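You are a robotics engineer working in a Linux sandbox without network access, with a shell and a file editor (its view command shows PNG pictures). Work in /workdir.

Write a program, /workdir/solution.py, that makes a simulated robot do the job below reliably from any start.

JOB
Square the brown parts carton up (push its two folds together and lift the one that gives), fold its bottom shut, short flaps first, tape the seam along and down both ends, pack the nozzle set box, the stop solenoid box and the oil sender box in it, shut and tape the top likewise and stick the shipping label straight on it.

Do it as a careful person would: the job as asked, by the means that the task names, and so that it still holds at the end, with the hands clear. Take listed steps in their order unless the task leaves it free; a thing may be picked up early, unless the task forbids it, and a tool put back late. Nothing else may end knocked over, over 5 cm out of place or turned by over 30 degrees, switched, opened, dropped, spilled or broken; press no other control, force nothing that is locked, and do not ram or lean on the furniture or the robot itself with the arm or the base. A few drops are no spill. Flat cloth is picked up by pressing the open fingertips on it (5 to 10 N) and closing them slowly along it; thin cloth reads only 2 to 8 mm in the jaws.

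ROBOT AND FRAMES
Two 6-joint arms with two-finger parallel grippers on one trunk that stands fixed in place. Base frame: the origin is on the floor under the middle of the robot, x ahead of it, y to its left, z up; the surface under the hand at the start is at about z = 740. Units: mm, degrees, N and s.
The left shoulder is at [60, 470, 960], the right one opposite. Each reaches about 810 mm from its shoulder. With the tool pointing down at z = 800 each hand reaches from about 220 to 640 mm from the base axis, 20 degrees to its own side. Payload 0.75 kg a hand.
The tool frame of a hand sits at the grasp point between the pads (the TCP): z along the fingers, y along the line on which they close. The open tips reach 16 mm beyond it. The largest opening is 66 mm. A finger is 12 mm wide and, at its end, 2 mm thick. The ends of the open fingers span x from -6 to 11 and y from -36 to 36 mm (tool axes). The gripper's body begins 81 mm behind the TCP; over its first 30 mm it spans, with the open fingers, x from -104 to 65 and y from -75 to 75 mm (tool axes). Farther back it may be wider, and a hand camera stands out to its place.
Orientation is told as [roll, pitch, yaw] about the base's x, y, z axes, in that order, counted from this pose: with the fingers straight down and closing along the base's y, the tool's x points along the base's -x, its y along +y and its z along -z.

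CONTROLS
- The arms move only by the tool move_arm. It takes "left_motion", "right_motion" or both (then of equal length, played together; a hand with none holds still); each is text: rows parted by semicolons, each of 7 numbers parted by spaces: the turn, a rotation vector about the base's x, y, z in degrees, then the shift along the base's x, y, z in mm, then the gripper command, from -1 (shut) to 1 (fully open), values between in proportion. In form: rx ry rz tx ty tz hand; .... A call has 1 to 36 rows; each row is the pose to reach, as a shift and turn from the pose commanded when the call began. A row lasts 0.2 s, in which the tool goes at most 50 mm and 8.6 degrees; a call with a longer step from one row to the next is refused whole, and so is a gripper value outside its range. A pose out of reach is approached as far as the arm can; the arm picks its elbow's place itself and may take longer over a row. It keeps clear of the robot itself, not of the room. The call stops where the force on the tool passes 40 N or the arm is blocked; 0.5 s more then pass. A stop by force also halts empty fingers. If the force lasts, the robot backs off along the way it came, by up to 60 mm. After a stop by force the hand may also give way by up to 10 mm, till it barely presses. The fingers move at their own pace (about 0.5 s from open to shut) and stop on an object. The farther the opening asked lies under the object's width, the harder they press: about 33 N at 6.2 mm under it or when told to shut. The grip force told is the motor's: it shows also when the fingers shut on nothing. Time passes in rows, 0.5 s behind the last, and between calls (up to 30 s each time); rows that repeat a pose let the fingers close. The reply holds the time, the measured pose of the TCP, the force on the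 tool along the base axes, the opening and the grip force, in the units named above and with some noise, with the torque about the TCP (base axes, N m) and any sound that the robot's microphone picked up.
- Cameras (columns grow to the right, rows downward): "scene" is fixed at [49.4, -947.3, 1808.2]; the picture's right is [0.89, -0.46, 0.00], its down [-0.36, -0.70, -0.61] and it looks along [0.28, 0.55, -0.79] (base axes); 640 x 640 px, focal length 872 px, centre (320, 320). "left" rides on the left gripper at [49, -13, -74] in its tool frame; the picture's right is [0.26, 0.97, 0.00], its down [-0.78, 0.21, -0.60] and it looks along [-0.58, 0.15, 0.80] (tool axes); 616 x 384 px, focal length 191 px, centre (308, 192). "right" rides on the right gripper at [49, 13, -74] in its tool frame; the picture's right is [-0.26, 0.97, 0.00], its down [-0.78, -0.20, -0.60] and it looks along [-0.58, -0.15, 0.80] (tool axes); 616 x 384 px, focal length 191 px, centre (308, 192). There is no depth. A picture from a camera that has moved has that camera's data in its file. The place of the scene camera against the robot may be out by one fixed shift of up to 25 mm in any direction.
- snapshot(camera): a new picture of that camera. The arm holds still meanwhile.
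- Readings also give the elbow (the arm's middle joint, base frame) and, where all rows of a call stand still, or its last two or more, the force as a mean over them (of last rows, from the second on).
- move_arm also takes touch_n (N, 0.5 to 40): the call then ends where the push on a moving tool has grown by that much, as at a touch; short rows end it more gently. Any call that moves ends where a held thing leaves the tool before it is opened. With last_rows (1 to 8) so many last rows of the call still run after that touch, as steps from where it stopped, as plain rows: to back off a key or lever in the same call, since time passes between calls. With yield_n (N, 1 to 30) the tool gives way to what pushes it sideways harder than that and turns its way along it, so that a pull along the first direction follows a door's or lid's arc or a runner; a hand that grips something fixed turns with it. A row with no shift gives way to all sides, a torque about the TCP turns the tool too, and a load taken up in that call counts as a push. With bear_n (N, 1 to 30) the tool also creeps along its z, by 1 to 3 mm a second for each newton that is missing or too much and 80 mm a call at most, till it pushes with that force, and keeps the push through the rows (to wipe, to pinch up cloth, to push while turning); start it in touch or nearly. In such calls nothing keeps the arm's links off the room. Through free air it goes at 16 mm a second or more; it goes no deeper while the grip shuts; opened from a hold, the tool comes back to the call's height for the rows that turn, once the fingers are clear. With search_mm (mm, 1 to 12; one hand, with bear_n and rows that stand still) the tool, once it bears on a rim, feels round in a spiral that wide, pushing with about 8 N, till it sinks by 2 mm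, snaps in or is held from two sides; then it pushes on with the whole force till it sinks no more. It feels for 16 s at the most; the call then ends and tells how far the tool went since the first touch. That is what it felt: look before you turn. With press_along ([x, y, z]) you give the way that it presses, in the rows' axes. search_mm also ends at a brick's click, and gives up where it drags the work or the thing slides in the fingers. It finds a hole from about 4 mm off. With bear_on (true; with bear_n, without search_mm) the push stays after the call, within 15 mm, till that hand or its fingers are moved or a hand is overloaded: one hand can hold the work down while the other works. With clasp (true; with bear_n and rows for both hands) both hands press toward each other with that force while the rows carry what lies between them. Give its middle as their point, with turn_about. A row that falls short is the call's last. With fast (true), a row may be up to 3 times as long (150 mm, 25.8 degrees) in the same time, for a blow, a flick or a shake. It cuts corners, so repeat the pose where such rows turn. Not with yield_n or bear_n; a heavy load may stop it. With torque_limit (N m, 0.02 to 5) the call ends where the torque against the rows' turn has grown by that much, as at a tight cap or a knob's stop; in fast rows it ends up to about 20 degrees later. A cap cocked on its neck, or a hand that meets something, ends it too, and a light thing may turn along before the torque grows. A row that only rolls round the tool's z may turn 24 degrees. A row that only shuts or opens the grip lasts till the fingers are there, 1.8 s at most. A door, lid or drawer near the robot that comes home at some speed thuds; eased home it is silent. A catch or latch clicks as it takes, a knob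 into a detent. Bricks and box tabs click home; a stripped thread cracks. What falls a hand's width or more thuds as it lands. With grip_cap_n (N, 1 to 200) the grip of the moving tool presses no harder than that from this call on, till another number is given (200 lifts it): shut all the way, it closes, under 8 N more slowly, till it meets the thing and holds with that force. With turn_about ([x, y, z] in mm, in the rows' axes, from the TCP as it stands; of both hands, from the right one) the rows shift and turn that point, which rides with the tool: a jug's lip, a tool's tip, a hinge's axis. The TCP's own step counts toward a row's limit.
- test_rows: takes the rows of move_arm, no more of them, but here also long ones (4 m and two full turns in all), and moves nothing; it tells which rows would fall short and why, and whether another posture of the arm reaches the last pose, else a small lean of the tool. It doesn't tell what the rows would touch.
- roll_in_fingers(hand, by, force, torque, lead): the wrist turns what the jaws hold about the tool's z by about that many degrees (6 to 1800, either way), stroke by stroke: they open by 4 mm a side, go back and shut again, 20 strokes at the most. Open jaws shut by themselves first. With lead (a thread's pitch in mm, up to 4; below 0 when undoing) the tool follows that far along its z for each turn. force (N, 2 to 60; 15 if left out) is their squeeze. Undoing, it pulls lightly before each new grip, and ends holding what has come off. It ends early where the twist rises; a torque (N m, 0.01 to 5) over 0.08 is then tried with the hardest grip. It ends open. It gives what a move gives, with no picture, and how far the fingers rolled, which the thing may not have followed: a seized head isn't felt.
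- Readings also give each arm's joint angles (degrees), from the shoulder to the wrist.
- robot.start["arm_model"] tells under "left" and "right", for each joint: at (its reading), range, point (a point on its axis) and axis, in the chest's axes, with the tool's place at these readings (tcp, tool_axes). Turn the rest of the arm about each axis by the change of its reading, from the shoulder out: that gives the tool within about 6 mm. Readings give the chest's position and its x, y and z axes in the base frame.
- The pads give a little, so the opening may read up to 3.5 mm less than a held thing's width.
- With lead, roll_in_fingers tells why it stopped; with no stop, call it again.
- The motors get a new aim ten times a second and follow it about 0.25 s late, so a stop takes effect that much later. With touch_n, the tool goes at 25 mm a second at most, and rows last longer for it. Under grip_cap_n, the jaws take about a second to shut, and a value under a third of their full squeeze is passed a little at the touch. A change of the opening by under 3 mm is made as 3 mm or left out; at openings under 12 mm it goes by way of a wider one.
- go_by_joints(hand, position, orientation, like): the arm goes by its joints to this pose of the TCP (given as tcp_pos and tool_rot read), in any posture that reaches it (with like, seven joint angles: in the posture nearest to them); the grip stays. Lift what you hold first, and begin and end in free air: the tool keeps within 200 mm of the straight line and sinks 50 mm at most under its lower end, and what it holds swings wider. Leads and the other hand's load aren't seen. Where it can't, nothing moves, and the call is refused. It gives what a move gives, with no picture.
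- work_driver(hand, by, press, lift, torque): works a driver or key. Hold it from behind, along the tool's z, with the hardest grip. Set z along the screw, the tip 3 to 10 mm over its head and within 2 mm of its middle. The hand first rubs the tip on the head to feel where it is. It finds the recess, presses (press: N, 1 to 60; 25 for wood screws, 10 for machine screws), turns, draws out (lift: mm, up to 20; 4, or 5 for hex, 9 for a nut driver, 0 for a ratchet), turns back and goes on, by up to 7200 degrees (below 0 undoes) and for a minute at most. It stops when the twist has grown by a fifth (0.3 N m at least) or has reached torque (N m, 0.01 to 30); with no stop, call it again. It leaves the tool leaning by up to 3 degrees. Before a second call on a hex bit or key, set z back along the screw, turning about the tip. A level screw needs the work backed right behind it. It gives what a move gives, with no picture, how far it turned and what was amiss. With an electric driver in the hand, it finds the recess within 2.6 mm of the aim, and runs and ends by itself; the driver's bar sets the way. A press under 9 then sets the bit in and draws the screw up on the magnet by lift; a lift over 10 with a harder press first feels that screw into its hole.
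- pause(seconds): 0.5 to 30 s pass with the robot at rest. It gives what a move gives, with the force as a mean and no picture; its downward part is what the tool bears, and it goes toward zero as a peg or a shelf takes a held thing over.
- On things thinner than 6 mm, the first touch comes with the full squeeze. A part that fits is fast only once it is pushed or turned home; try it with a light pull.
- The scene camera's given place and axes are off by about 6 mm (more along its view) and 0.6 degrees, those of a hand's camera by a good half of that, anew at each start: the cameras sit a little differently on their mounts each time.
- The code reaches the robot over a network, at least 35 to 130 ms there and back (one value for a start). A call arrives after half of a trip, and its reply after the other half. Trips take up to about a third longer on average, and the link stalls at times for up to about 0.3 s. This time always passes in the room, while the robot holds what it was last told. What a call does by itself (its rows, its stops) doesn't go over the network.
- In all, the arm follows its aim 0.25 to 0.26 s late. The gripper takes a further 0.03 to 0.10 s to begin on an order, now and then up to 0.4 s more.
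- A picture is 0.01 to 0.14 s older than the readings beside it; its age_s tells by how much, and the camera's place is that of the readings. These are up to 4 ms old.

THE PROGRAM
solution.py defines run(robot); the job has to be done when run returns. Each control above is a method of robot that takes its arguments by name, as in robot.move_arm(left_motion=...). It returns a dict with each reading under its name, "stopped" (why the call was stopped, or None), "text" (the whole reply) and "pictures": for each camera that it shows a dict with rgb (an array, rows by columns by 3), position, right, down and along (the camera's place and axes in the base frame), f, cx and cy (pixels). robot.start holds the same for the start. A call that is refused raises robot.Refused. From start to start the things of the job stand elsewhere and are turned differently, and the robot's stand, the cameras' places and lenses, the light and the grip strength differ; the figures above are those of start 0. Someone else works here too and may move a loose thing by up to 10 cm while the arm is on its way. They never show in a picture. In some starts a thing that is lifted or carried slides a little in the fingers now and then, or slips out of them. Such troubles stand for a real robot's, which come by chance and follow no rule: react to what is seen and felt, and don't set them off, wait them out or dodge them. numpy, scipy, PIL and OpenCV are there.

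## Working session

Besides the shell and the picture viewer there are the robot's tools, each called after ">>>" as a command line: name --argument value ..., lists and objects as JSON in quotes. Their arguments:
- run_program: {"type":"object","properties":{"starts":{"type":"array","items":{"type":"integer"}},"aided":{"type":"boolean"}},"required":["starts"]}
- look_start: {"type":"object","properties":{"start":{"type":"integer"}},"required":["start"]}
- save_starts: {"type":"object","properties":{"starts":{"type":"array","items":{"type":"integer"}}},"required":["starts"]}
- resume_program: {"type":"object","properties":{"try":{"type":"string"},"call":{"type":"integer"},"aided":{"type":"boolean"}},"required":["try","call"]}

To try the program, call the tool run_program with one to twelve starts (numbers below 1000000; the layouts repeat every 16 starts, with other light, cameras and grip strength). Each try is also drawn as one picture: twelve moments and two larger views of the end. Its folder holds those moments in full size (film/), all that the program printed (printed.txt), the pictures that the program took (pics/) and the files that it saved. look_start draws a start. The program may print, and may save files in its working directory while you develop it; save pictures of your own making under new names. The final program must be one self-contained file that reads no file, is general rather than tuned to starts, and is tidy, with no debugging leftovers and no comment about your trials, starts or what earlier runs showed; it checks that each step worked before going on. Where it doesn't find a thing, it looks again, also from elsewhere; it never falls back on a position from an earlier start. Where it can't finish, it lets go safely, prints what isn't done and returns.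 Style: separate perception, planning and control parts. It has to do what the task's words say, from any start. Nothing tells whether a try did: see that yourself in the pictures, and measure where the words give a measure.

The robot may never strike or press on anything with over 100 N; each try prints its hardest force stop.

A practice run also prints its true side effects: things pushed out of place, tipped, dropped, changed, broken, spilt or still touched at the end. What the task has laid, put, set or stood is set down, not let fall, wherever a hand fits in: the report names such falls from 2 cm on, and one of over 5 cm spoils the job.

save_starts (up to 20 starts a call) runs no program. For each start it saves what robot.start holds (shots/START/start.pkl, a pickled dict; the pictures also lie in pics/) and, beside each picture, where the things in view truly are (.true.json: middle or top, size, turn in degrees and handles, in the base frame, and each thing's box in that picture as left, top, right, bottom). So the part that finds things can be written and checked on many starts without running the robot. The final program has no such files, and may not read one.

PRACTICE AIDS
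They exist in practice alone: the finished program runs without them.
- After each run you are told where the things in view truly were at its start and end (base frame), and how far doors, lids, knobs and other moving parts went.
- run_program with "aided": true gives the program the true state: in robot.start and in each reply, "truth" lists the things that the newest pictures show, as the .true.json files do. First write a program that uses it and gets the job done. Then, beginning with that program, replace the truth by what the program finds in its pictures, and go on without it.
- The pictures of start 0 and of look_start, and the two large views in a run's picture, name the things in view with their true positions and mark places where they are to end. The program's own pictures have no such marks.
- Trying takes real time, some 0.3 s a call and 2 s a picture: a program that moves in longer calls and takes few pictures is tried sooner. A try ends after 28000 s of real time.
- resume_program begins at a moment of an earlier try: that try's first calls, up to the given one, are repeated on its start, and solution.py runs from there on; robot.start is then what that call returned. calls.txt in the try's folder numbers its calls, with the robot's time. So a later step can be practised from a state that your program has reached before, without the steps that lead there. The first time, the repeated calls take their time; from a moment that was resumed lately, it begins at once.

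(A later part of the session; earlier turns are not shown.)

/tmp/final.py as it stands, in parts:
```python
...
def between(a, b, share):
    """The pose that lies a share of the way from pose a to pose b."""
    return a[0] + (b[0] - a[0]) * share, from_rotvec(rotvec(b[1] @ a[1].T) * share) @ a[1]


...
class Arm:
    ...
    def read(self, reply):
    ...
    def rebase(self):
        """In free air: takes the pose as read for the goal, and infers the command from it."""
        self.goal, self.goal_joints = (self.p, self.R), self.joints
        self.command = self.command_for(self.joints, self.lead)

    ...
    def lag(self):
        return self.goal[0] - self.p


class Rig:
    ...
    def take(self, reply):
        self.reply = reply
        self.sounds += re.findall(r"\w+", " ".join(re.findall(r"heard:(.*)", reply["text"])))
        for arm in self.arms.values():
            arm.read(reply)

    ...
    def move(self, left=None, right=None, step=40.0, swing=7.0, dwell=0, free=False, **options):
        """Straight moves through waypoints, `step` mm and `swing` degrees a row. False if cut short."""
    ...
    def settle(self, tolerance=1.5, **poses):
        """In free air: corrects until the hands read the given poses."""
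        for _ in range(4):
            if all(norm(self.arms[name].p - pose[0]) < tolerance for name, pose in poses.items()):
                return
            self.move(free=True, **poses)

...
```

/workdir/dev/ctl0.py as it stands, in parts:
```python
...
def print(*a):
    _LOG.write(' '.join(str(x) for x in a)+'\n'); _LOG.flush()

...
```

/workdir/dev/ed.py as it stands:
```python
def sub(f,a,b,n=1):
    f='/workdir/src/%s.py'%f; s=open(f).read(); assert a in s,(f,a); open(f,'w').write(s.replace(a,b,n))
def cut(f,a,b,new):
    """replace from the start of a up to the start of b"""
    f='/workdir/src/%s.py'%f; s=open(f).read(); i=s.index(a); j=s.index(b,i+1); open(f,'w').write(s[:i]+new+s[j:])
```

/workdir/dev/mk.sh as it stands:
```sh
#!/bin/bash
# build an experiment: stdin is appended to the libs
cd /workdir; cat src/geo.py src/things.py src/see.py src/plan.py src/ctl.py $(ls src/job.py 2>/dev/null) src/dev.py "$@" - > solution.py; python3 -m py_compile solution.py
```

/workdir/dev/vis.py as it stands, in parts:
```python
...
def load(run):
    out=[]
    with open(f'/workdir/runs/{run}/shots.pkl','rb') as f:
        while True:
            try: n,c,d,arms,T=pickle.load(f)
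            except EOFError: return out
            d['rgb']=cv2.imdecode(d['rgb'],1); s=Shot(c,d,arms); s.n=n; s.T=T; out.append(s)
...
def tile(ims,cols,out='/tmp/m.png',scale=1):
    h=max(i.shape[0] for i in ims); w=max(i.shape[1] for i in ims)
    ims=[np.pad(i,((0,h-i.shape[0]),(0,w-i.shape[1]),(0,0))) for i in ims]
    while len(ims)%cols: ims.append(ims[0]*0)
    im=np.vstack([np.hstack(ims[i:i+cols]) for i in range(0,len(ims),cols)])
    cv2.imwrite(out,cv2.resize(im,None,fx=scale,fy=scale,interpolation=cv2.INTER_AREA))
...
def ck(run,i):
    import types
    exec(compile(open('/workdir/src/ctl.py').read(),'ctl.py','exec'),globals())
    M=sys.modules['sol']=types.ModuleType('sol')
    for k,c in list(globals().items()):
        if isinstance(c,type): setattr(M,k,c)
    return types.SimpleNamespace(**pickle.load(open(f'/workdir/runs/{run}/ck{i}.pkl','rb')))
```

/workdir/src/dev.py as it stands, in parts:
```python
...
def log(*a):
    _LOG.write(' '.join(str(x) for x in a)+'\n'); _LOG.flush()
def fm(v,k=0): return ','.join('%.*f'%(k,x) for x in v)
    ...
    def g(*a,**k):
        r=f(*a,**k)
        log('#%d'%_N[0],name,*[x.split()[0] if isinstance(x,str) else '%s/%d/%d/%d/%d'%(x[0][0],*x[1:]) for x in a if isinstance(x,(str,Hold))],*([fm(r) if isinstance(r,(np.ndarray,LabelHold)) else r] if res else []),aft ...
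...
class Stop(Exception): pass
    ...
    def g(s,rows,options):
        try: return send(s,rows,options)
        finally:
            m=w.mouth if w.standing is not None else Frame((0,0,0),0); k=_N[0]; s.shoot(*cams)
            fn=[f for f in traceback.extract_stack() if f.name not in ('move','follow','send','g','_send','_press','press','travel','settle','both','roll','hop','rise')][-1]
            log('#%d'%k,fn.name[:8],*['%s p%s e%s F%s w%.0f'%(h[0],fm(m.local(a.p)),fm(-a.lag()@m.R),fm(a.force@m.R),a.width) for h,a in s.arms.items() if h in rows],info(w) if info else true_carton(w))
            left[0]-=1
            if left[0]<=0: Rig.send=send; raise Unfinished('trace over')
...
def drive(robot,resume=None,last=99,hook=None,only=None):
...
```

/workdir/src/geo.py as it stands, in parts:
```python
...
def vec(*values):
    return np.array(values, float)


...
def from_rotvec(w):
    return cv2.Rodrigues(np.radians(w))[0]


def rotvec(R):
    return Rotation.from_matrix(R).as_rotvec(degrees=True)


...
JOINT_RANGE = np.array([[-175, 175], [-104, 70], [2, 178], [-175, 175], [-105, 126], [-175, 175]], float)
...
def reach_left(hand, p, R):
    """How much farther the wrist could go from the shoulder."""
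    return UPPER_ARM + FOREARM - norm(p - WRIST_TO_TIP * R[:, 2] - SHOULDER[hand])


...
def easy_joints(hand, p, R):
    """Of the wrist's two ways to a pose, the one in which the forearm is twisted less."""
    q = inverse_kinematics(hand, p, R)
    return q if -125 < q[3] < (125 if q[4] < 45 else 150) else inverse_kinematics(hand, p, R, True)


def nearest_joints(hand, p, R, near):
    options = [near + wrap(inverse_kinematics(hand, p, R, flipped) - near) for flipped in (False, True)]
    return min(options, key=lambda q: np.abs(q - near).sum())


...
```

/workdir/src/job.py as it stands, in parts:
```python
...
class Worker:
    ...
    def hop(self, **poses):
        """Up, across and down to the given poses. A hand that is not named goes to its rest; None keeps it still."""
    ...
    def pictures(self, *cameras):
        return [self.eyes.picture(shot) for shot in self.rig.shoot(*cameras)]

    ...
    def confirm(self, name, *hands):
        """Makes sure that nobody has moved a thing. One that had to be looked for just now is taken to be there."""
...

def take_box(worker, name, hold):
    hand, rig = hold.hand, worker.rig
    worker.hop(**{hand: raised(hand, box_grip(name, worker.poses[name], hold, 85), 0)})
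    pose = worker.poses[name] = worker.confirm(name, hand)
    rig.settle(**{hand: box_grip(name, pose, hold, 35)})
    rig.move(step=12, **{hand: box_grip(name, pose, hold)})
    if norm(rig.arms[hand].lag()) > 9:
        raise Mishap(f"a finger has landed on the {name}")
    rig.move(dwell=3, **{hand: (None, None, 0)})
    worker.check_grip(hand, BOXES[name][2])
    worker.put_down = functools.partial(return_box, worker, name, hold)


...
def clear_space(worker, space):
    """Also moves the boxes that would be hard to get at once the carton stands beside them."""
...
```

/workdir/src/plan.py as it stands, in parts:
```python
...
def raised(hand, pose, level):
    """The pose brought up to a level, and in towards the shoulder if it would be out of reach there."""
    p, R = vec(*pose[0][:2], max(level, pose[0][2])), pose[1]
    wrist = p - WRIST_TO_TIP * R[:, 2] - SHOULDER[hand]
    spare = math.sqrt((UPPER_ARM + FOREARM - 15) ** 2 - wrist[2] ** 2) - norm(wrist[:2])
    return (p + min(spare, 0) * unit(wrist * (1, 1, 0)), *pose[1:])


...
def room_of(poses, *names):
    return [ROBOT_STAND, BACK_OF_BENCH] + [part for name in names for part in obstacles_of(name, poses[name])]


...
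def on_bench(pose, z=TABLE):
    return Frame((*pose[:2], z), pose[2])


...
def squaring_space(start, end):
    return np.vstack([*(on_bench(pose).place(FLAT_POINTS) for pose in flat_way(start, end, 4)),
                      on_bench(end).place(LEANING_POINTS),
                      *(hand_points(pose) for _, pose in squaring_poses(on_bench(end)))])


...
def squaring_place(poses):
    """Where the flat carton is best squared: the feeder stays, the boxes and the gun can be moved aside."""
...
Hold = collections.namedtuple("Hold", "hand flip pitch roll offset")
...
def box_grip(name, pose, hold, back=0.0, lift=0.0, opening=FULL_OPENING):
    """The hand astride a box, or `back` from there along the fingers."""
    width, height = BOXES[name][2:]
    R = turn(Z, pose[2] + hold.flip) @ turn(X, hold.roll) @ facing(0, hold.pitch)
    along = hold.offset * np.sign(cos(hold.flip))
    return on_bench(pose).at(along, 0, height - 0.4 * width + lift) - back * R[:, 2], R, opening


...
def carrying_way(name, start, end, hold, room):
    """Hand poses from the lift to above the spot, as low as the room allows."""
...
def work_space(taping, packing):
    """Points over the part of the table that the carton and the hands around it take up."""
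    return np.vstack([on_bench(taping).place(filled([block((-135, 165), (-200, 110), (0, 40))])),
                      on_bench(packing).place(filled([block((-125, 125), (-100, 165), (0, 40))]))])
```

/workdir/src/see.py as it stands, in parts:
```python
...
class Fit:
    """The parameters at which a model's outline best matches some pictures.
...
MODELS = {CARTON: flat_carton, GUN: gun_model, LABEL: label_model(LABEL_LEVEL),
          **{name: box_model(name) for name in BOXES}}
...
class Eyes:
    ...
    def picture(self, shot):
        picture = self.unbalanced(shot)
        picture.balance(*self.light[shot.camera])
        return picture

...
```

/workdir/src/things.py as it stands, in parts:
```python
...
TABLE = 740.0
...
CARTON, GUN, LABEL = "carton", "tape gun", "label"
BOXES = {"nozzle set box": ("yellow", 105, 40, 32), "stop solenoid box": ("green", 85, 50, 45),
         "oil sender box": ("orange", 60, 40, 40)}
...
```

View /tmp/m.png

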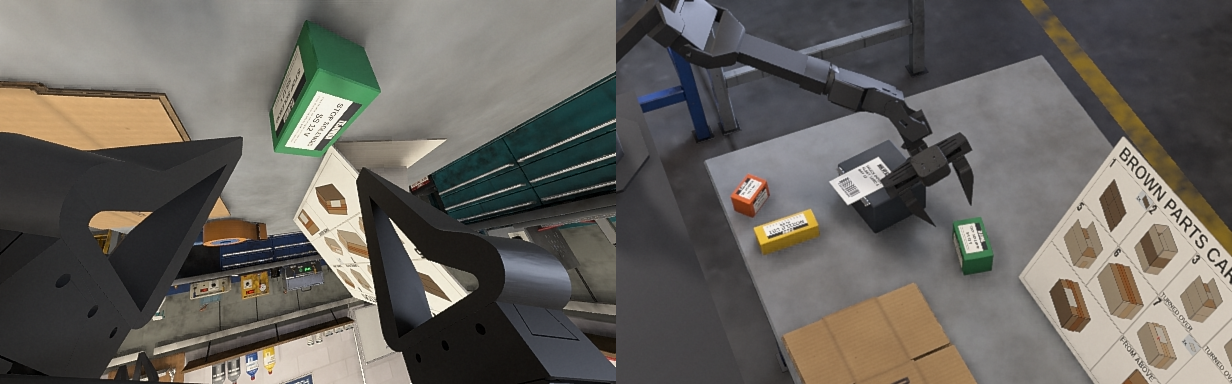

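```bash
cd /workdir; sed -n '/^class Eyes/,/    def calibrate/p' src/see.py | head -50; cat > /tmp/p.py <<'EOF'
import re
exec(open('/workdir/dev/vis.py').read())
from multiprocessing import Pool
def ev(run):
    txt=open(f'runs/{run}/log.txt').read(); S=load(run); N={s.n:s for s in S}; d=ck(run,1); o=[]
    for m in re.finditer(r'#(\d+) glance (nozzle|stop|oil) (\w+) (-?\d+),(-?\d+),(-?\d+) err.*\n(?:  IKWARN.*\n|  STOP.*\n)*(.*)',txt):
        n=int(m[1]); name=[b for b in BOXES if b.startswith(m[2])][0]; hs,sc=N[n-1],N[n]
        P=[d.eyes.picture(hs),d.eyes.picture(sc)]; pose=vec(*map(float,m.groups()[3:6]))
        fit=Fit(MODELS[name],pose,(8,8,5),P); c=vec(*fit.values[:2],TABLE+BOXES[name][3]*0.7); e=fit.errors[0]
        moved_=P[0].pivot+from_rotvec(e[:3])@(c-P[0].pivot)+e[3:]-c
        across=on_bench(fit.values).y
        t=sc.T.get(name) or hs.T.get(name)
        o.append('%s%+.0f/%+.0f%s'%(m[2][0],moved_@across,moved_[2],'!' if 'MISHAP' in m[7] else ''))
    return run+' '+' '.join(o)
runs=[r[5:] for r in sorted(glob.glob('runs/166_start*')+glob.glob('runs/159_start*')+glob.glob('runs/160_start*'))]
with Pool(2) as pool:
    for o in pool.imap(ev,runs): print(o)
EOF
OMP_NUM_THREADS=1 python3 /tmp/p.py
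```

```text
class Eyes:
    """Turns shots into pictures whose cameras stand where they truly stood."""

    def __init__(self, shots):
        """`shots` must show the table in each camera, and the open fingers in the hands' own."""
        self.offsets = {hand: np.zeros(6) for hand in HANDS}
        self.scene_error = np.zeros(6)
        self.told_mounts, self.mounts, self.light = {}, {}, {}
        for camera in ("scene", *HANDS):
            own = [shot for shot in shots if shot.camera == camera]
            if camera in HANDS:
                self.told_mounts[camera] = self.mounts[camera] = self.mount_as_told(own)
            colours = [colour for colour in (self.unbalanced(shot).table_colour() for shot in own) if colour]
            self.light[camera] = [np.median(part, axis=0) for part in zip(*colours or [(np.zeros(2), 140)])]
            if camera in HANDS:
                self.mounts[camera] = self.mount_by_fingers(own)

    @staticmethod
    def mount_as_told(shots):
        poses = [forward_kinematics(shot.camera, shot.arms[shot.camera][0]) for shot in shots]
        u, _, v = np.linalg.svd(sum(shot.axes @ R for shot, (_, R) in zip(shots, poses)))
        return np.median([(shot.position - p) @ R for shot, (p, R) in zip(shots, poses)], axis=0), u @ v

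    def mount_by_fingers(self, shots):
        """The fingers stand still in their own camera while the background changes."""
        camera, mount = shots[0].camera, self.told_mounts[shots[0].camera]
        rgb = np.percentile([shot.data["rgb"] for shot in shots], 70, axis=0)
        picture = Picture({**shots[0].data, "rgb": rgb}, *mount, mount[0], (0.35, 5.0))
        tips = picture.project(block((3,), (-33, 33), (0,))).mean(axis=0).astype(int)
        picture.hidden[:] = 1
        picture.hidden[tips[1] - 50:tips[1] + 95, tips[0] - 135:tips[0] + 135] = 0
        picture.balance(*self.light[camera])
        wedges = [("dark", wedge) for wedge in finger_wedges(FULL_OPENING)]
        fit = Fit(lambda _: wedges, [], [], [picture], (16, 14, 10, 6, 4, 3, 3))
        return moved(mount, fit.errors[0]) if fit.agreement > 0.6 else mount

    def joints(self, shot, hand):
        q = shot.arms[hand][0]
        if hand == shot.camera:
            position, axes = self.told_mounts[hand]
            R = shot.axes.T @ axes
            q = nearest_joints(hand, shot.position - R @ position, R, q)
        return q + self.offsets[hand]

    def unbalanced(self, shot):
        poses = {hand: (*forward_kinematics(hand, self.joints(shot, hand)), shot.arms[hand][1]) for hand in HANDS}
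        solids = [solid for hand in HANDS if hand != shot.camera for solid in arm_solids(hand, *poses[hand])]
        if shot.camera in HANDS:
            (p, R, opening), (position, axes) = poses[shot.camera], self.mounts[shot.camera]
            picture = Picture(shot.data, p + R @ position, axes @ R.T, p, (0.3, 1.5))
159_start117 n-0/+0 s+1/+0 s-0/-1 n-0/+0 s-0/-0 o+0/+0
159_start118 o+0/+0 n+1/+0 s-1/-0 n+0/+0 s+0/+1 o+0/-0
159_start119 s-0/-0 o-0/-0 n-0/-0 s-0/-0 o-0/-1
159_start121 n+0/+1 o+0/+1 n+1/+1 s+1/+1 o+1/+0
159_start125 o-0/+1! o+0/+1 n-1/+2 s-0/+2 o-0/+1
159_start126 o+0/+0 s+0/+1 n-0/+1 n-0/+1 s-0/+1 s+0/+1! s+0/+1 o+0/+1 o+0/+1
160_start128 o+0/+0 n-0/+0 s+0/+0 n+0/+0 s+0/-0 o-0/-0
160_start129 s+1/-0 o-0/-1 n+0/-2 s-0/-1! s+0/-0 o+0/-2
160_start138 n+1/+1 s+1/+0 o-0/+1 o+1/+0 n-0/+1 s+2/+1 o-0/+0
160_start139 n+1/+1 s+0/+1 s+0/+0 n+0/+1 s-1/-0! s-1/+0 o-0/+0
160_start140 n+0/-1 s-0/-0 o+0/+0 o+0/-1 n-1/-1 s+0/-1 o-0/-2
160_start141 o-0/+1 n-1/+2 s-0/+2 o+0/+1
166_start162 s-0/+0 n-0/+1 s-1/+1 o-0/+1
166_start163 o+0/-0 n+1/+0 s+0/-1 o+0/-0
166_start165 n-0/+1 s+0/+0! s+0/-1! s+0/-0! s+0/-1! s+0/-1! s+0/+0!
166_start167 s+0/+0 o-0/-0 n-0/-0 s+0/+0 o+0/-1
166_start172 n-0/+0 s-0/+0 o+1/+1! o-0/+2 o+1/+1 n+0/+0 s+0/-1 o-0/-1
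166_start174 o+0/+0 s-0/+1 n-0/+1 n+0/+1 s+0/+1 o-0/+0
```

```bash
cd /workdir; dev/mk.sh <<'EOF'
def run(robot):
    def f(w):
        rig=w.rig; rig.take(robot.start); [a.rebase() for a in rig.arms.values()]
        w.poses['nozzle set box']=vec(338,239,1); name='stop solenoid box'; hold=Hold('left',194,30,18,17.0); hand='left'; a=w.left
        w.hop(left=raised(hand, box_grip(name, w.poses[name], hold, 85), 0))
        pose = w.confirm(name, hand)
        rig.settle(left=box_grip(name, pose, hold, 35))
        for back in (35,25,15,8,0):
            if back<35: rig.move(step=12,left=box_grip(name, pose, hold, back))
            P=w.pictures('left','scene'); fit=Fit(MODELS[name],pose,(8,8,5),P); t=TRUTH[name]
            log(back,'lag tool',fm(a.lag()@a.R,1),'F',fm(a.force),'rot',fm(rotvec(a.goal[1]@a.R.T),1),'q',fm(a.joints),'seen',fm(fit.values,1),'%.2f'%fit.agreement,'true',fm(t['centre']),t['yaw'],t['tilt'])
    drive(robot,resume=('166_start165',1),last=1,only=[f])
EOF
```

```text
(no output)
```

>>> resume_program --try "166_start165" --call 38 --aided true

```text
start 165: the program ran to its end; ended at 54 s after 22 calls; force stops 0; side effects: pk solenoid is still touched; picture: runs/167_start165/film.png
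truly, at the start (base frame, mm): brown parts carton middle [382.0, -45.0, 742.0], turned -88.0 degrees; nozzle set box middle [345.0, 104.0, 756.0], turned -179.0 degrees; brown parts carton inside top [338.0, -47.0, 813.0], turned -88.0 degrees; stop solenoid box middle [615.0, 76.0, 762.0], turned -102.0 degrees; oil sender box middle [303.0, 340.0, 760.0], turned 41.0 degrees; shipping label middle [485.0, 244.0, 815.0], turned -80.0 degrees; brown parts carton left wall middle [381.0, -15.0, 748.0], turned to 2.0 degrees (shut 90.0, open 0.0); brown parts carton left bottom flap middle [299.0, -18.0, 748.0], turned to 0.0 degrees (shut 90.0, open 0.0); brown parts carton front bottom flap middle [296.0, -48.0, 742.0], turned to 0.0 degrees (shut 90.0, open 0.0); brown parts carton back wall middle [388.0, -185.0, 751.0], turned to 178.0 degrees (shut 90.0, open 0.0); brown parts carton back bottom flap middle [301.0, -188.0, 751.0], turned to 0.0 degrees (shut 90.0, open 0.0); brown parts carton left top flap middle [464.0, -12.0, 748.0], turned to 0.0 degrees (shut 90.0, open 0.0); brown parts carton front top flap middle [469.0, -42.0, 742.0], turned to 0.0 degrees (shut 90.0, open 0.0); brown parts carton right wall middle [389.0, -215.0, 744.0], turned to 2.0 degrees (shut 90.0, open 0.0); brown parts carton right bottom flap middle [306.0, -218.0, 744.0], turned to -0.0 degrees (shut 90.0, open 0.0); brown parts carton back top flap middle [474.0, -182.0, 751.0], turned to 0.0 degrees (shut 90.0, open 0.0)
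truly, at the end (base frame, mm): nozzle set box middle [336.0, 239.0, 756.0], turned -180.0 degrees; brown parts carton inside top [338.0, -47.0, 813.0], turned -88.0 degrees; stop solenoid box middle [619.0, 72.0, 762.0], turned -103.0 degrees; oil sender box middle [303.0, 340.0, 760.0], turned 41.0 degrees; shipping label middle [485.0, 244.0, 815.0], turned -80.0 degrees; brown parts carton left top flap middle [464.0, -12.0, 748.0], turned to 0.0 degrees (shut 90.0, open 0.0); brown parts carton front top flap middle [469.0, -42.0, 742.0], turned to 0.0 degrees (shut 90.0, open 0.0); label feeder middle [517.0, 250.0, 777.0], turned -80.0 degrees; brown parts carton left wall middle [381.0, -15.0, 748.0], turned to 2.0 degrees (shut 90.0, open 0.0); brown parts carton back top flap middle [474.0, -182.0, 751.0], turned to 0.0 degrees (shut 90.0, open 0.0); blue tape gun middle [450.0, -396.0, 769.0], turned -1.0 degrees; leaflet middle [773.0, -207.0, 873.0], turned -86.0 degrees; brown parts carton right bottom flap middle [306.0, -218.0, 744.0], turned to -0.0 degrees (shut 90.0, open 0.0); brown parts carton left bottom flap middle [299.0, -18.0, 748.0], turned to 0.0 degrees (shut 90.0, open 0.0); brown parts carton back bottom flap middle [301.0, -188.0, 751.0], turned to 0.0 degrees (shut 90.0, open 0.0); brown parts carton front bottom flap middle [296.0, -48.0, 742.0], turned to 0.0 degrees (shut 90.0, open 0.0)
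truly, parts that move: brown parts carton left wall turns from 90 (shut) to 0 (open) degrees: 2 at the start, 2 to 2 on the way, 2 at the end; brown parts carton left bottom flap turns from 90 (shut) to 0 (open) degrees: 0 at the start, 0 to 0 on the way, 0 at the end; brown parts carton front bottom flap turns from 90 (shut) to 0 (open) degrees: 0 at the start, 0 to 0 on the way, 0 at the end; brown parts carton back wall turns from 90 (shut) to 0 (open) degrees: 178 at the start, 178 to 178 on the way, 178 at the end; brown parts carton back bottom flap turns from 90 (shut) to 0 (open) degrees: 0 at the start, 0 to 0 on the way, 0 at the end; brown parts carton left top flap turns from 90 (shut) to 0 (open) degrees: 0 at the start, 0 to 0 on the way, 0 at the end; brown parts carton front top flap turns from 90 (shut) to 0 (open) degrees: 0 at the start, 0 to 0 on the way, 0 at the end; brown parts carton right wall turns from 90 (shut) to 0 (open) degrees: 2 at the start, 2 to 2 on the way, 2 at the end
```

```bash
cd /workdir; cat runs/167_start165/log.txt | cut -c1-200; cat > /tmp/p.py <<'EOF'
exec(open('/workdir/dev/vis.py').read())
S=load('167_start165')[2:]
L=[s.data['rgb'][40:300,150:470,::-1] for s in S if s.camera=='left']; C=[cv2.resize(s.data['rgb'][150:280,290:450,::-1],None,fx=2,fy=2,interpolation=cv2.INTER_CUBIC) for s in S if s.camera=='scene']
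tile(L+C,5)
EOF
python3 /tmp/p.py
```

```text
== ck1 @20 t=41.7 f
#24 glance stop left 619,77,78 err 4,1,0
35 lag tool 0.0,0.0,0.0 F 4,-3,1 rot 0.0,0.0,0.0 q 31,56,55,25,40,-78 seen 619.3,76.8,78.1 0.93 true 615,76,762 -102.0 0
25 lag tool -1.8,0.1,-1.9 F -8,5,2 rot -0.2,-0.2,-0.3 q 31,58,52,24,41,-76 seen 620.0,76.1,77.9 0.90 true 615,76,762 -102.0 0
15 lag tool 0.8,-4.5,4.2 F -10,7,6 rot 0.2,0.4,-0.4 q 31,60,50,24,41,-75 seen 622.6,74.9,77.2 0.92 true 618,74,763 -103.0 2
8 lag tool 1.8,-9.5,8.4 F -9,7,7 rot 0.3,1.0,-0.7 q 31,61,48,23,42,-75 seen 625.5,73.7,78.1 0.83 true 621,73,766 -103.0 8
0 lag tool 0.5,-7.2,5.8 F -6,4,6 rot 0.2,0.8,-0.5 q 31,63,45,23,42,-74 seen 622.8,73.0,76.2 0.89 true 619,72,762 -103.0 0
== ck2 @42 t=54.2 END
```

View /tmp/m.png

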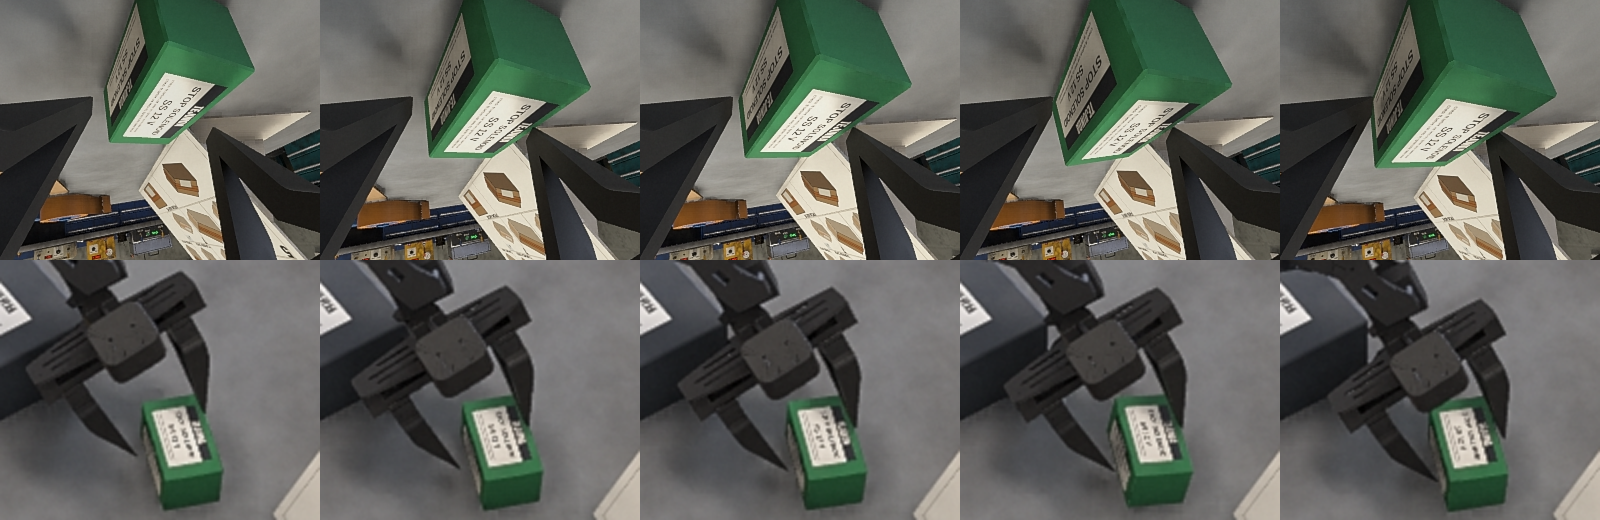

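```bash
cd /workdir; python3 - <<'EOF'
exec(open('/workdir/dev/ed.py').read())
sub('job','''    rig.settle(**{hand: box_grip(name, pose, hold, 35)})
''','''    rig.settle(**{hand: box_grip(name, pose, hold, lift=36)})
''')
sub('job','''def take_box(worker, name, hold):
''','''def take_box(worker, name, hold):
    """The last of the way is straight down, so that leaning fingers also pass the box's edges."""
''')
EOF
dev/mk.sh <<'EOF'
def run(robot):
    def f(w):
        rig=w.rig; rig.take(robot.start); [a.rebase() for a in rig.arms.values()]
        w.poses['nozzle set box']=vec(338,239,1)
        place=squaring_place(w.poses)
        clear_space(w, np.vstack([squaring_space(w.poses[CARTON], place), work_space(w.taping_place, w.packing_place)]))
    drive(robot,resume=('166_start165',1),last=1,only=[f])
EOF
sed -n '/ck1 /,/ck2 /p;/ck14/,/ck15/p' runs/166_start163/log.txt | grep -v "glance\|plan_carry\|press l\|SND.*rip$" | cut -c1-130; grep "SND.*snap, rip" runs/166_start163/log.txt;  sed -n '/^def see_tube/,/^def stand_upturned/p' src/job.py
```

```text
== ck1 @20 t=13.2 square_carton
#28 take_box oil l/0/-30/0/0 w39
#39 locate oil 460,183,46 err -5,-1,1
#55 locate carton 369,-59,-89 err -6,-2,0
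  MISHAP#70 the fold doesn't give < square_carton:2142 crack_open:2105
#79 see_tube 374,-67,-89,2 true 380,-134,1 b0 f0 l0 r-0 w2
#95 locate carton 370,-51,-90 err -6,-2,-0
  MISHAP#110 the fold doesn't give < square_carton:2142 crack_open:2105
#119 see_tube 368,-56,-90,2 true 374,-124,-0 b0 f0 l0 r0 w2
  MISHAP#134 the fold doesn't give < square_carton:2142 crack_open:2105
#143 see_tube 373,-61,-90,2 true 378,-128,-0 b0 f0 l0 r0 w2
#159 locate carton 373,-53,-90 err -5,-1,-0
  MISHAP#172 the fold doesn't give < square_carton:2142 crack_open:2105
#181 see_tube 370,-60,-90,2 true 376,-127,-0 b0 f0 l0 r0 w2
#205 see_tube 372,-72,-88,88 true 378,-73,9 b0 f0 l0 r0 w88
== ck2 @205 t=274.1 stand_upturned
== ck14 @486 t=778.9 tape_seam
#490 locate tape 446,-386,-4 err -5,-1,1
#509 find_held_gun 1,-4,4,-1,1,-3 
#530 press r lag10 depth23 F8
  SND#532 rip, snap
#552 locate tape 456,-386,-5,1 err -6,-1,1
#556 sees_standing 361,-70,-19,97,84,88,89 true 367,-68,-19 b90 f90 l90 r90 w89
#560 locate tape 456,-386,-5 err -6,-1,1
#583 find_held_gun 2,-4,7,-1,3,-2 
  STOP#596 None ["right hand out of reach, approached as far as the arm can: row 3 (row 3: the arm can't take that pose from this 
  STOP#597 None ["right hand out of reach, approached as far as the arm can: row 1 (row 1: the arm can't take that pose from this 
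  IKWARN#597 right [ 62.  -9. 127. -85.   1. 217.] 281
  STOP#598 None ["right hand out of reach, approached as far as the arm can: row 1 (row 1: the arm can't take that pose from this 
  IKWARN#598 right [ 62. -10. 127. -51.  -1. 182.] 282
  STOP#599 None ["right hand out of reach, approached as far as the arm can: row 4 (row 4: the arm can't take that pose from this 
  STOP#600 None ["right hand out of reach, approached as far as the arm can: row 1 (row 1: the arm can't take that pose from this 
#600 press r lag10 depth10 F-1
  IKWARN#600 right [ 65. -10. 128. 228.   0. -96.] 285
  STOP#601 None ["right hand out of reach, approached as far as the arm can: row 3 (row 3: the arm can't take that pose from this 
  IKWARN#601 right [ 68.  -9. 128. -67.   1. 201.] 286
  IKWARN#603 right [ 86.   2. 115. -60.  29. 230.] 230
  SND#604 snap
#623 locate tape 469,-386,354,1 err -5,-1,1
#627 sees_standing 363,-73,-19,84,104,88,125 true 370,-71,-19 b90 f90 l90 r90 w89
#631 locate tape 469,-386,-6 err -5,-1,1
#650 find_held_gun -0,-4,4,-1,1,-2 
#670 press r lag10 depth24 F8
  SND#672 snap
#692 locate tape 478,-388,353,1 err -5,-1,1
#696 sees_standing 365,-75,-20,84,97,118,86 true 372,-73,-19 b90 f90 l90 r90 w89
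#700 locate tape 478,-388,353 err -5,-1,1
#722 find_held_gun 3,-4,6,-1,4,-2 
  STOP#735 None ["right hand out of reach, approached as far as the arm can: row 3 (row 3: the arm can't take that pose from this 
  STOP#736 None ["right hand out of reach, approached as far as the arm can: row 1 (row 1: the arm can't take that pose from this 
  IKWARN#736 right [ 61.  -9. 127. -78.   1. 209.] 282
  IKWARN#738 right [ 96.  12. 115. -83.  48. 241.] 229
  IKWARN#739 right [104.  19. 109. -82.  59. 239.] 206
#740 press r lag10 depth10 F4
  IKWARN#740 right [101.  18. 111. -84.  57. 241.] 215
  IKWARN#741 right [101.  19. 112. -85.  57. 242.] 217
  IKWARN#742 right [104.  20. 109. -83.  59. 241.] 209
#743 press r lag10 depth10 F5
  IKWARN#743 right [101.  19. 112. -85.  57. 243.] 218
  IKWARN#744 right [101.  20. 113. -86.  56. 245.] 221
  IKWARN#745 right [ 85.   2. 117. -62.  27. 234.] 238
  SND#746 snap
#765 locate tape 487,-387,351,1 err -6,-2,0
#769 sees_standing 368,-80,-20,108,119,118,85 true 374,-78,-19 b90 f90 l90 r90 w89
#774 is_taped True 
== ck15 @774 t=1353.4 stick_label
  SND#515 rip, snap, rip, snap, rip
  SND#589 rip, snap, rip, snap, rip
  SND#602 snap, rip, rip
  SND#656 rip, snap, rip, snap, rip
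def see_tube(worker, *places):
    """Finds the carton as it lies on the table, however far it is open."""
    guesses = [vec(*place[:3], angle) for place in places for angle in (3, 30, 60, 90)]
    worker.tube = worker.look((*places[0][:2], TABLE + 70), lambda pictures: find_tube(pictures, guesses))
    if worker.tube is None:
        worker.tube = vec(*worker.locate(CARTON), 0)
    worker.poses[CARTON] = worker.tube[:3]


def square_carton(worker):
    for attempt in attempts("the carton doesn't open", 9):
        angle = 0 if worker.tube is None else worker.tube[3]
        if angle < 12:
            slide_flat_carton(worker)
        carton = on_bench(worker.poses[CARTON])
        with worker.careful():
            if angle < 12:
                crack_open(worker, carton, FOLD_LEVEL + (0, 1.5, -1.5)[attempt % 3])
            else:
                take_fold(worker, carton, angle)
            overbend(worker, carton, 36 if angle < 12 else angle)
        see_tube(worker, worker.poses[CARTON])
        if worker.tube[3] > 85:
            return


# ======================================================================================
# The job: turning the carton
# ======================================================================================

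def stand_upturned(worker):
```

>>> resume_program --try "166_start165" --call 38 --aided true

```text
start 165: the program ran to its end; ended at 105 s after 40 calls; force stops 0; side effects: none; picture: runs/168_start165/film.png
truly, at the start (base frame, mm): brown parts carton middle [382.0, -45.0, 742.0], turned -88.0 degrees; nozzle set box middle [345.0, 104.0, 756.0], turned -179.0 degrees; brown parts carton inside top [338.0, -47.0, 813.0], turned -88.0 degrees; stop solenoid box middle [615.0, 76.0, 762.0], turned -102.0 degrees; oil sender box middle [303.0, 340.0, 760.0], turned 41.0 degrees; shipping label middle [485.0, 244.0, 815.0], turned -80.0 degrees; brown parts carton left wall middle [381.0, -15.0, 748.0], turned to 2.0 degrees (shut 90.0, open 0.0); brown parts carton left bottom flap middle [299.0, -18.0, 748.0], turned to 0.0 degrees (shut 90.0, open 0.0); brown parts carton front bottom flap middle [296.0, -48.0, 742.0], turned to 0.0 degrees (shut 90.0, open 0.0); brown parts carton back wall middle [388.0, -185.0, 751.0], turned to 178.0 degrees (shut 90.0, open 0.0); brown parts carton back bottom flap middle [301.0, -188.0, 751.0], turned to 0.0 degrees (shut 90.0, open 0.0); brown parts carton left top flap middle [464.0, -12.0, 748.0], turned to 0.0 degrees (shut 90.0, open 0.0); brown parts carton front top flap middle [469.0, -42.0, 742.0], turned to 0.0 degrees (shut 90.0, open 0.0); brown parts carton right wall middle [389.0, -215.0, 744.0], turned to 2.0 degrees (shut 90.0, open 0.0); brown parts carton right bottom flap middle [306.0, -218.0, 744.0], turned to -0.0 degrees (shut 90.0, open 0.0); brown parts carton back top flap middle [474.0, -182.0, 751.0], turned to 0.0 degrees (shut 90.0, open 0.0)
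truly, at the end (base frame, mm): brown parts carton middle [382.0, -45.0, 742.0], turned -88.0 degrees; nozzle set box middle [336.0, 239.0, 756.0], turned -180.0 degrees; brown parts carton inside top [338.0, -47.0, 813.0], turned -88.0 degrees; stop solenoid box middle [547.0, 119.0, 762.0], turned -91.0 degrees; oil sender box middle [303.0, 340.0, 760.0], turned 41.0 degrees; shipping label middle [485.0, 244.0, 815.0], turned -80.0 degrees; label feeder middle [517.0, 250.0, 777.0], turned -80.0 degrees; brown parts carton front top flap middle [469.0, -42.0, 742.0], turned to 0.0 degrees (shut 90.0, open 0.0); brown parts carton left top flap middle [464.0, -12.0, 748.0], turned to 0.0 degrees (shut 90.0, open 0.0); brown parts carton back top flap middle [474.0, -182.0, 751.0], turned to 0.0 degrees (shut 90.0, open 0.0); brown parts carton left wall middle [381.0, -15.0, 748.0], turned to 2.0 degrees (shut 90.0, open 0.0); brown parts carton back wall middle [388.0, -185.0, 751.0], turned to 178.0 degrees (shut 90.0, open 0.0); brown parts carton right top flap middle [471.0, -212.0, 744.0], turned to -0.0 degrees (shut 90.0, open 0.0); brown parts carton right wall middle [389.0, -215.0, 744.0], turned to 2.0 degrees (shut 90.0, open 0.0); brown parts carton left bottom flap middle [299.0, -18.0, 748.0], turned to 0.0 degrees (shut 90.0, open 0.0); brown parts carton front bottom flap middle [296.0, -48.0, 742.0], turned to 0.0 degrees (shut 90.0, open 0.0)
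truly, parts that move: brown parts carton left wall turns from 90 (shut) to 0 (open) degrees: 2 at the start, 2 to 2 on the way, 2 at the end; brown parts carton left bottom flap turns from 90 (shut) to 0 (open) degrees: 0 at the start, 0 to 0 on the way, 0 at the end; brown parts carton front bottom flap turns from 90 (shut) to 0 (open) degrees: 0 at the start, 0 to 0 on the way, 0 at the end; brown parts carton back wall turns from 90 (shut) to 0 (open) degrees: 178 at the start, 178 to 178 on the way, 178 at the end; brown parts carton back bottom flap turns from 90 (shut) to 0 (open) degrees: 0 at the start, 0 to 0 on the way, 0 at the end; brown parts carton left top flap turns from 90 (shut) to 0 (open) degrees: 0 at the start, 0 to 0 on the way, 0 at the end; brown parts carton front top flap turns from 90 (shut) to 0 (open) degrees: 0 at the start, 0 to 0 on the way, 0 at the end; brown parts carton right wall turns from 90 (shut) to 0 (open) degrees: 2 at the start, 2 to 2 on the way, 2 at the end
```

```bash
cd /workdir; cat runs/168_start165/log.txt | cut -c1-200
```

```text
== ck1 @20 t=41.7 f
#20 plan_carry stop 618,77,78 to 400,360,90
#24 glance stop left 619,77,78 err 4,1,0
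#30 take_box stop l/194/30/18/17 w57
  MISHAP#30 a hand has run into something < move_box:1968 lift_box:1947
  HIT#31 stopped in row 19 (left hand): the arm was blocked; the commanded pose is now the measured one l p576,87,789 F-3,2,-2 q29,62,40,25,65,-67
  MISHAP#31 a hand has run into something < hop:1787 rise:1779
  HIT#32 stopped in row 5 (left hand): the arm was blocked; the commanded pose is now the measured one l p560,96,778 F-1,0,-2 q29,62,42,24,68,-66
  IKWARN#32 left [ 29.  69.  41.  27.  63. -73.] 20
  STOP#33 stopped in row 6 (left hand): the force on the tool changed by as much []
#42 locate stop 562,105,87 err 3,0,-1
#42 plan_carry stop 562,105,87 to 550,120,90
#46 glance stop left 561,106,88 err 2,1,-0
#49 take_box stop l/0/-15/-9/0 w52
#60 locate stop 549,119,88 err 2,0,-1
== ck2 @60 t=104.5 END
```

```bash
cd /workdir; sed -n '/^def carrying_places/,/^def parking_cost/p;/^def raised/,/^def /p;/^def lifting_step/,/^def /p;/^def within_reach/,/^def /p' src/plan.py | grep -v '^$' | sed -n '1,7p;28,70p'; sed -n '46,54p' runs/168_start165/calls.txt; ls runs/168_start165/film
```

```text
def within_reach(hand, p, R, spare=25.0):
    short = spare - reach_left(hand, p, R)
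    return p + max(short, 0) * unit(SHOULDER[hand] + WRIST_TO_TIP * R[:, 2] - p)
def lifted(pose, by):
def raised(hand, pose, level):
    """The pose brought up to a level, and in towards the shoulder if it would be out of reach there."""
    p, R = vec(*pose[0][:2], max(level, pose[0][2])), pose[1]
    @functools.lru_cache(None)
    def cost_there(spot):
        tight = 4 * crowding(box_points(name, spot), room, 22)
        return tight + (100 if tight > 100 else spot_cost(spot) if hand == "left" else packing_hold(name, spot, room)[1])
    holds = {hand: holds_for(name, start, room, hand) for hand in HANDS}
    hand = min(HANDS, key=lambda hand: min(cost for _, cost in holds[hand]) + 25 * (hand == "right"))
    spots = product(range(280, 581, 30), range(-120, 361, 30), range(-180, 180, 45))
    (hold, _), spot = cheapest(product(holds[hand], spots),
                               lambda o: o[0][1] + 0.02 * norm(start[:2] - o[1][:2]) + 0.02 * abs(wrap(start[2] - o[1][2])),
                               lambda o: way_strain(o[0][0], o[1]),
                               lambda o: grip_cost(name, o[1], o[0][0]._replace(roll=0), room),
                               lambda o: cost_there(o[1]))[0]
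    return hold, vec(*spot)
def carrying_way(name, start, end, hold, room):
    """Hand poses from the lift to above the spot, as low as the room allows."""
    places = carrying_places(name, start, end, hold)
    for lift in (22, 65, 100, 205):
        way = [box_grip(name, place, hold._replace(roll=0), lift=lift, opening=0) for place in places]
        points = [box_points(name, place, lift) for place in places] + [hand_points(pose) for pose in way]
        if all(obstacle.distance(np.vstack(points)) > 8 for obstacle in room[2:]):
            break
    return [raised(hold.hand, pose, 0) for pose in way]
def parking_cost(name, space, room):
46 56.1 s move_arm
47 57.5 s move_arm
48 59.1 s move_arm
49 63.3 s move_arm
50 64.9 s move_arm
51 66.6 s move_arm
52 67.8 s move_arm
53 69.5 s move_arm
54 70.7 s move_arm
00_42s.png
01_42s.png
02_53s.png
03_59s.png
04_65s.png
05_71s.png
06_76s.png
07_85s.png
08_87s.png
09_94s.png
10_105s.png
11_105s.png
```

```bash
cd /workdir; cat > /tmp/p.py <<'EOF'
exec(open('/workdir/dev/vis.py').read())
d=ck('166_start165',1); P=dict(d.poses); P['nozzle set box']=vec(338,239,1); n='stop solenoid box'
room=room_of(P,*(k for k in P if k!=n)); h=Hold('left',194,30,18,17.0); start=vec(619,77,78)
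way=carrying_way(n,start,vec(400,360,90),h,room); g=box_grip(n,start,h)
for pose in [g]+way[:2]: print(pose[0].round(),easy_joints('left',*pose[:2]).round(),round(reach_left('left',*pose[:2])))
for k in range(0,11,2):
    p=between(g,way[0],k/10); q=nearest_joints('left',*p,easy_joints('left',*g[:2])); print(k,p[0].round(),q.round(),round(reach_left('left',*p)))
print(JOINT_RANGE.T)
tile([cv2.imread('runs/168_start165/film/'+f) for f in ('03_59s.png','04_65s.png')],2)
EOF
python3 /tmp/p.py; sed -n '/^def raised/,/^def [a-k]/p;/^def lifting_step/,/^def /p' src/plan.py | head -24
```

```text
[615.  60. 765.] [ 32.  64.  45.  23.  43. -75.] 26
[576.  82. 865.] [ 29.  57.  37.  27.  72. -65.] 15
[586.  97. 865.] [ 27.  57.  37.  27.  72. -65.] 15
0 [615.  60. 765.] [ 32.  64.  45.  23.  43. -75.] 26
2 [608.  65. 785.] [ 31.  62.  45.  24.  48. -73.] 26
4 [600.  69. 805.] [ 30.  60.  44.  25.  54. -71.] 24
6 [592.  73. 825.] [ 30.  58.  42.  25.  59. -69.] 22
8 [584.  78. 845.] [ 29.  58.  40.  26.  65. -67.] 19
10 [576.  82. 865.] [ 29.  57.  37.  27.  72. -65.] 15
[[-175. -104.    2. -175. -105. -175.]
 [ 175.   70.  178.  175.  126.  175.]]
def raised(hand, pose, level):
    """The pose brought up to a level, and in towards the shoulder if it would be out of reach there."""
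    p, R = vec(*pose[0][:2], max(level, pose[0][2])), pose[1]
    wrist = p - WRIST_TO_TIP * R[:, 2] - SHOULDER[hand]
    spare = math.sqrt((UPPER_ARM + FOREARM - 15) ** 2 - wrist[2] ** 2) - norm(wrist[:2])
    return (p + min(spare, 0) * unit(wrist * (1, 1, 0)), *pose[1:])


def lifting_step(hand, pose):
def lifting_step(hand, pose):
    """The farther out a load is, the more slowly the shoulder can raise it."""
    """The farther out a load is, the more slowly the shoulder can raise it."""
    return float(np.interp(norm((pose[0] - SHOULDER[hand])[:2]), (570, 650), (25, 4)))
    return float(np.interp(norm((pose[0] - SHOULDER[hand])[:2]), (570, 650), (25, 4)))




def strain(hand, pose):
def strain(hand, pose):
    """Zero for a pose that the arm takes with ease; grows towards and beyond its limits."""
    q = easy_joints(hand, *pose[:2])
    beyond = np.maximum(JOINT_RANGE[:, 0] + 12 - q, q - JOINT_RANGE[:, 1] + 12).clip(0).sum()
    reach = reach_left(hand, *pose[:2])
```

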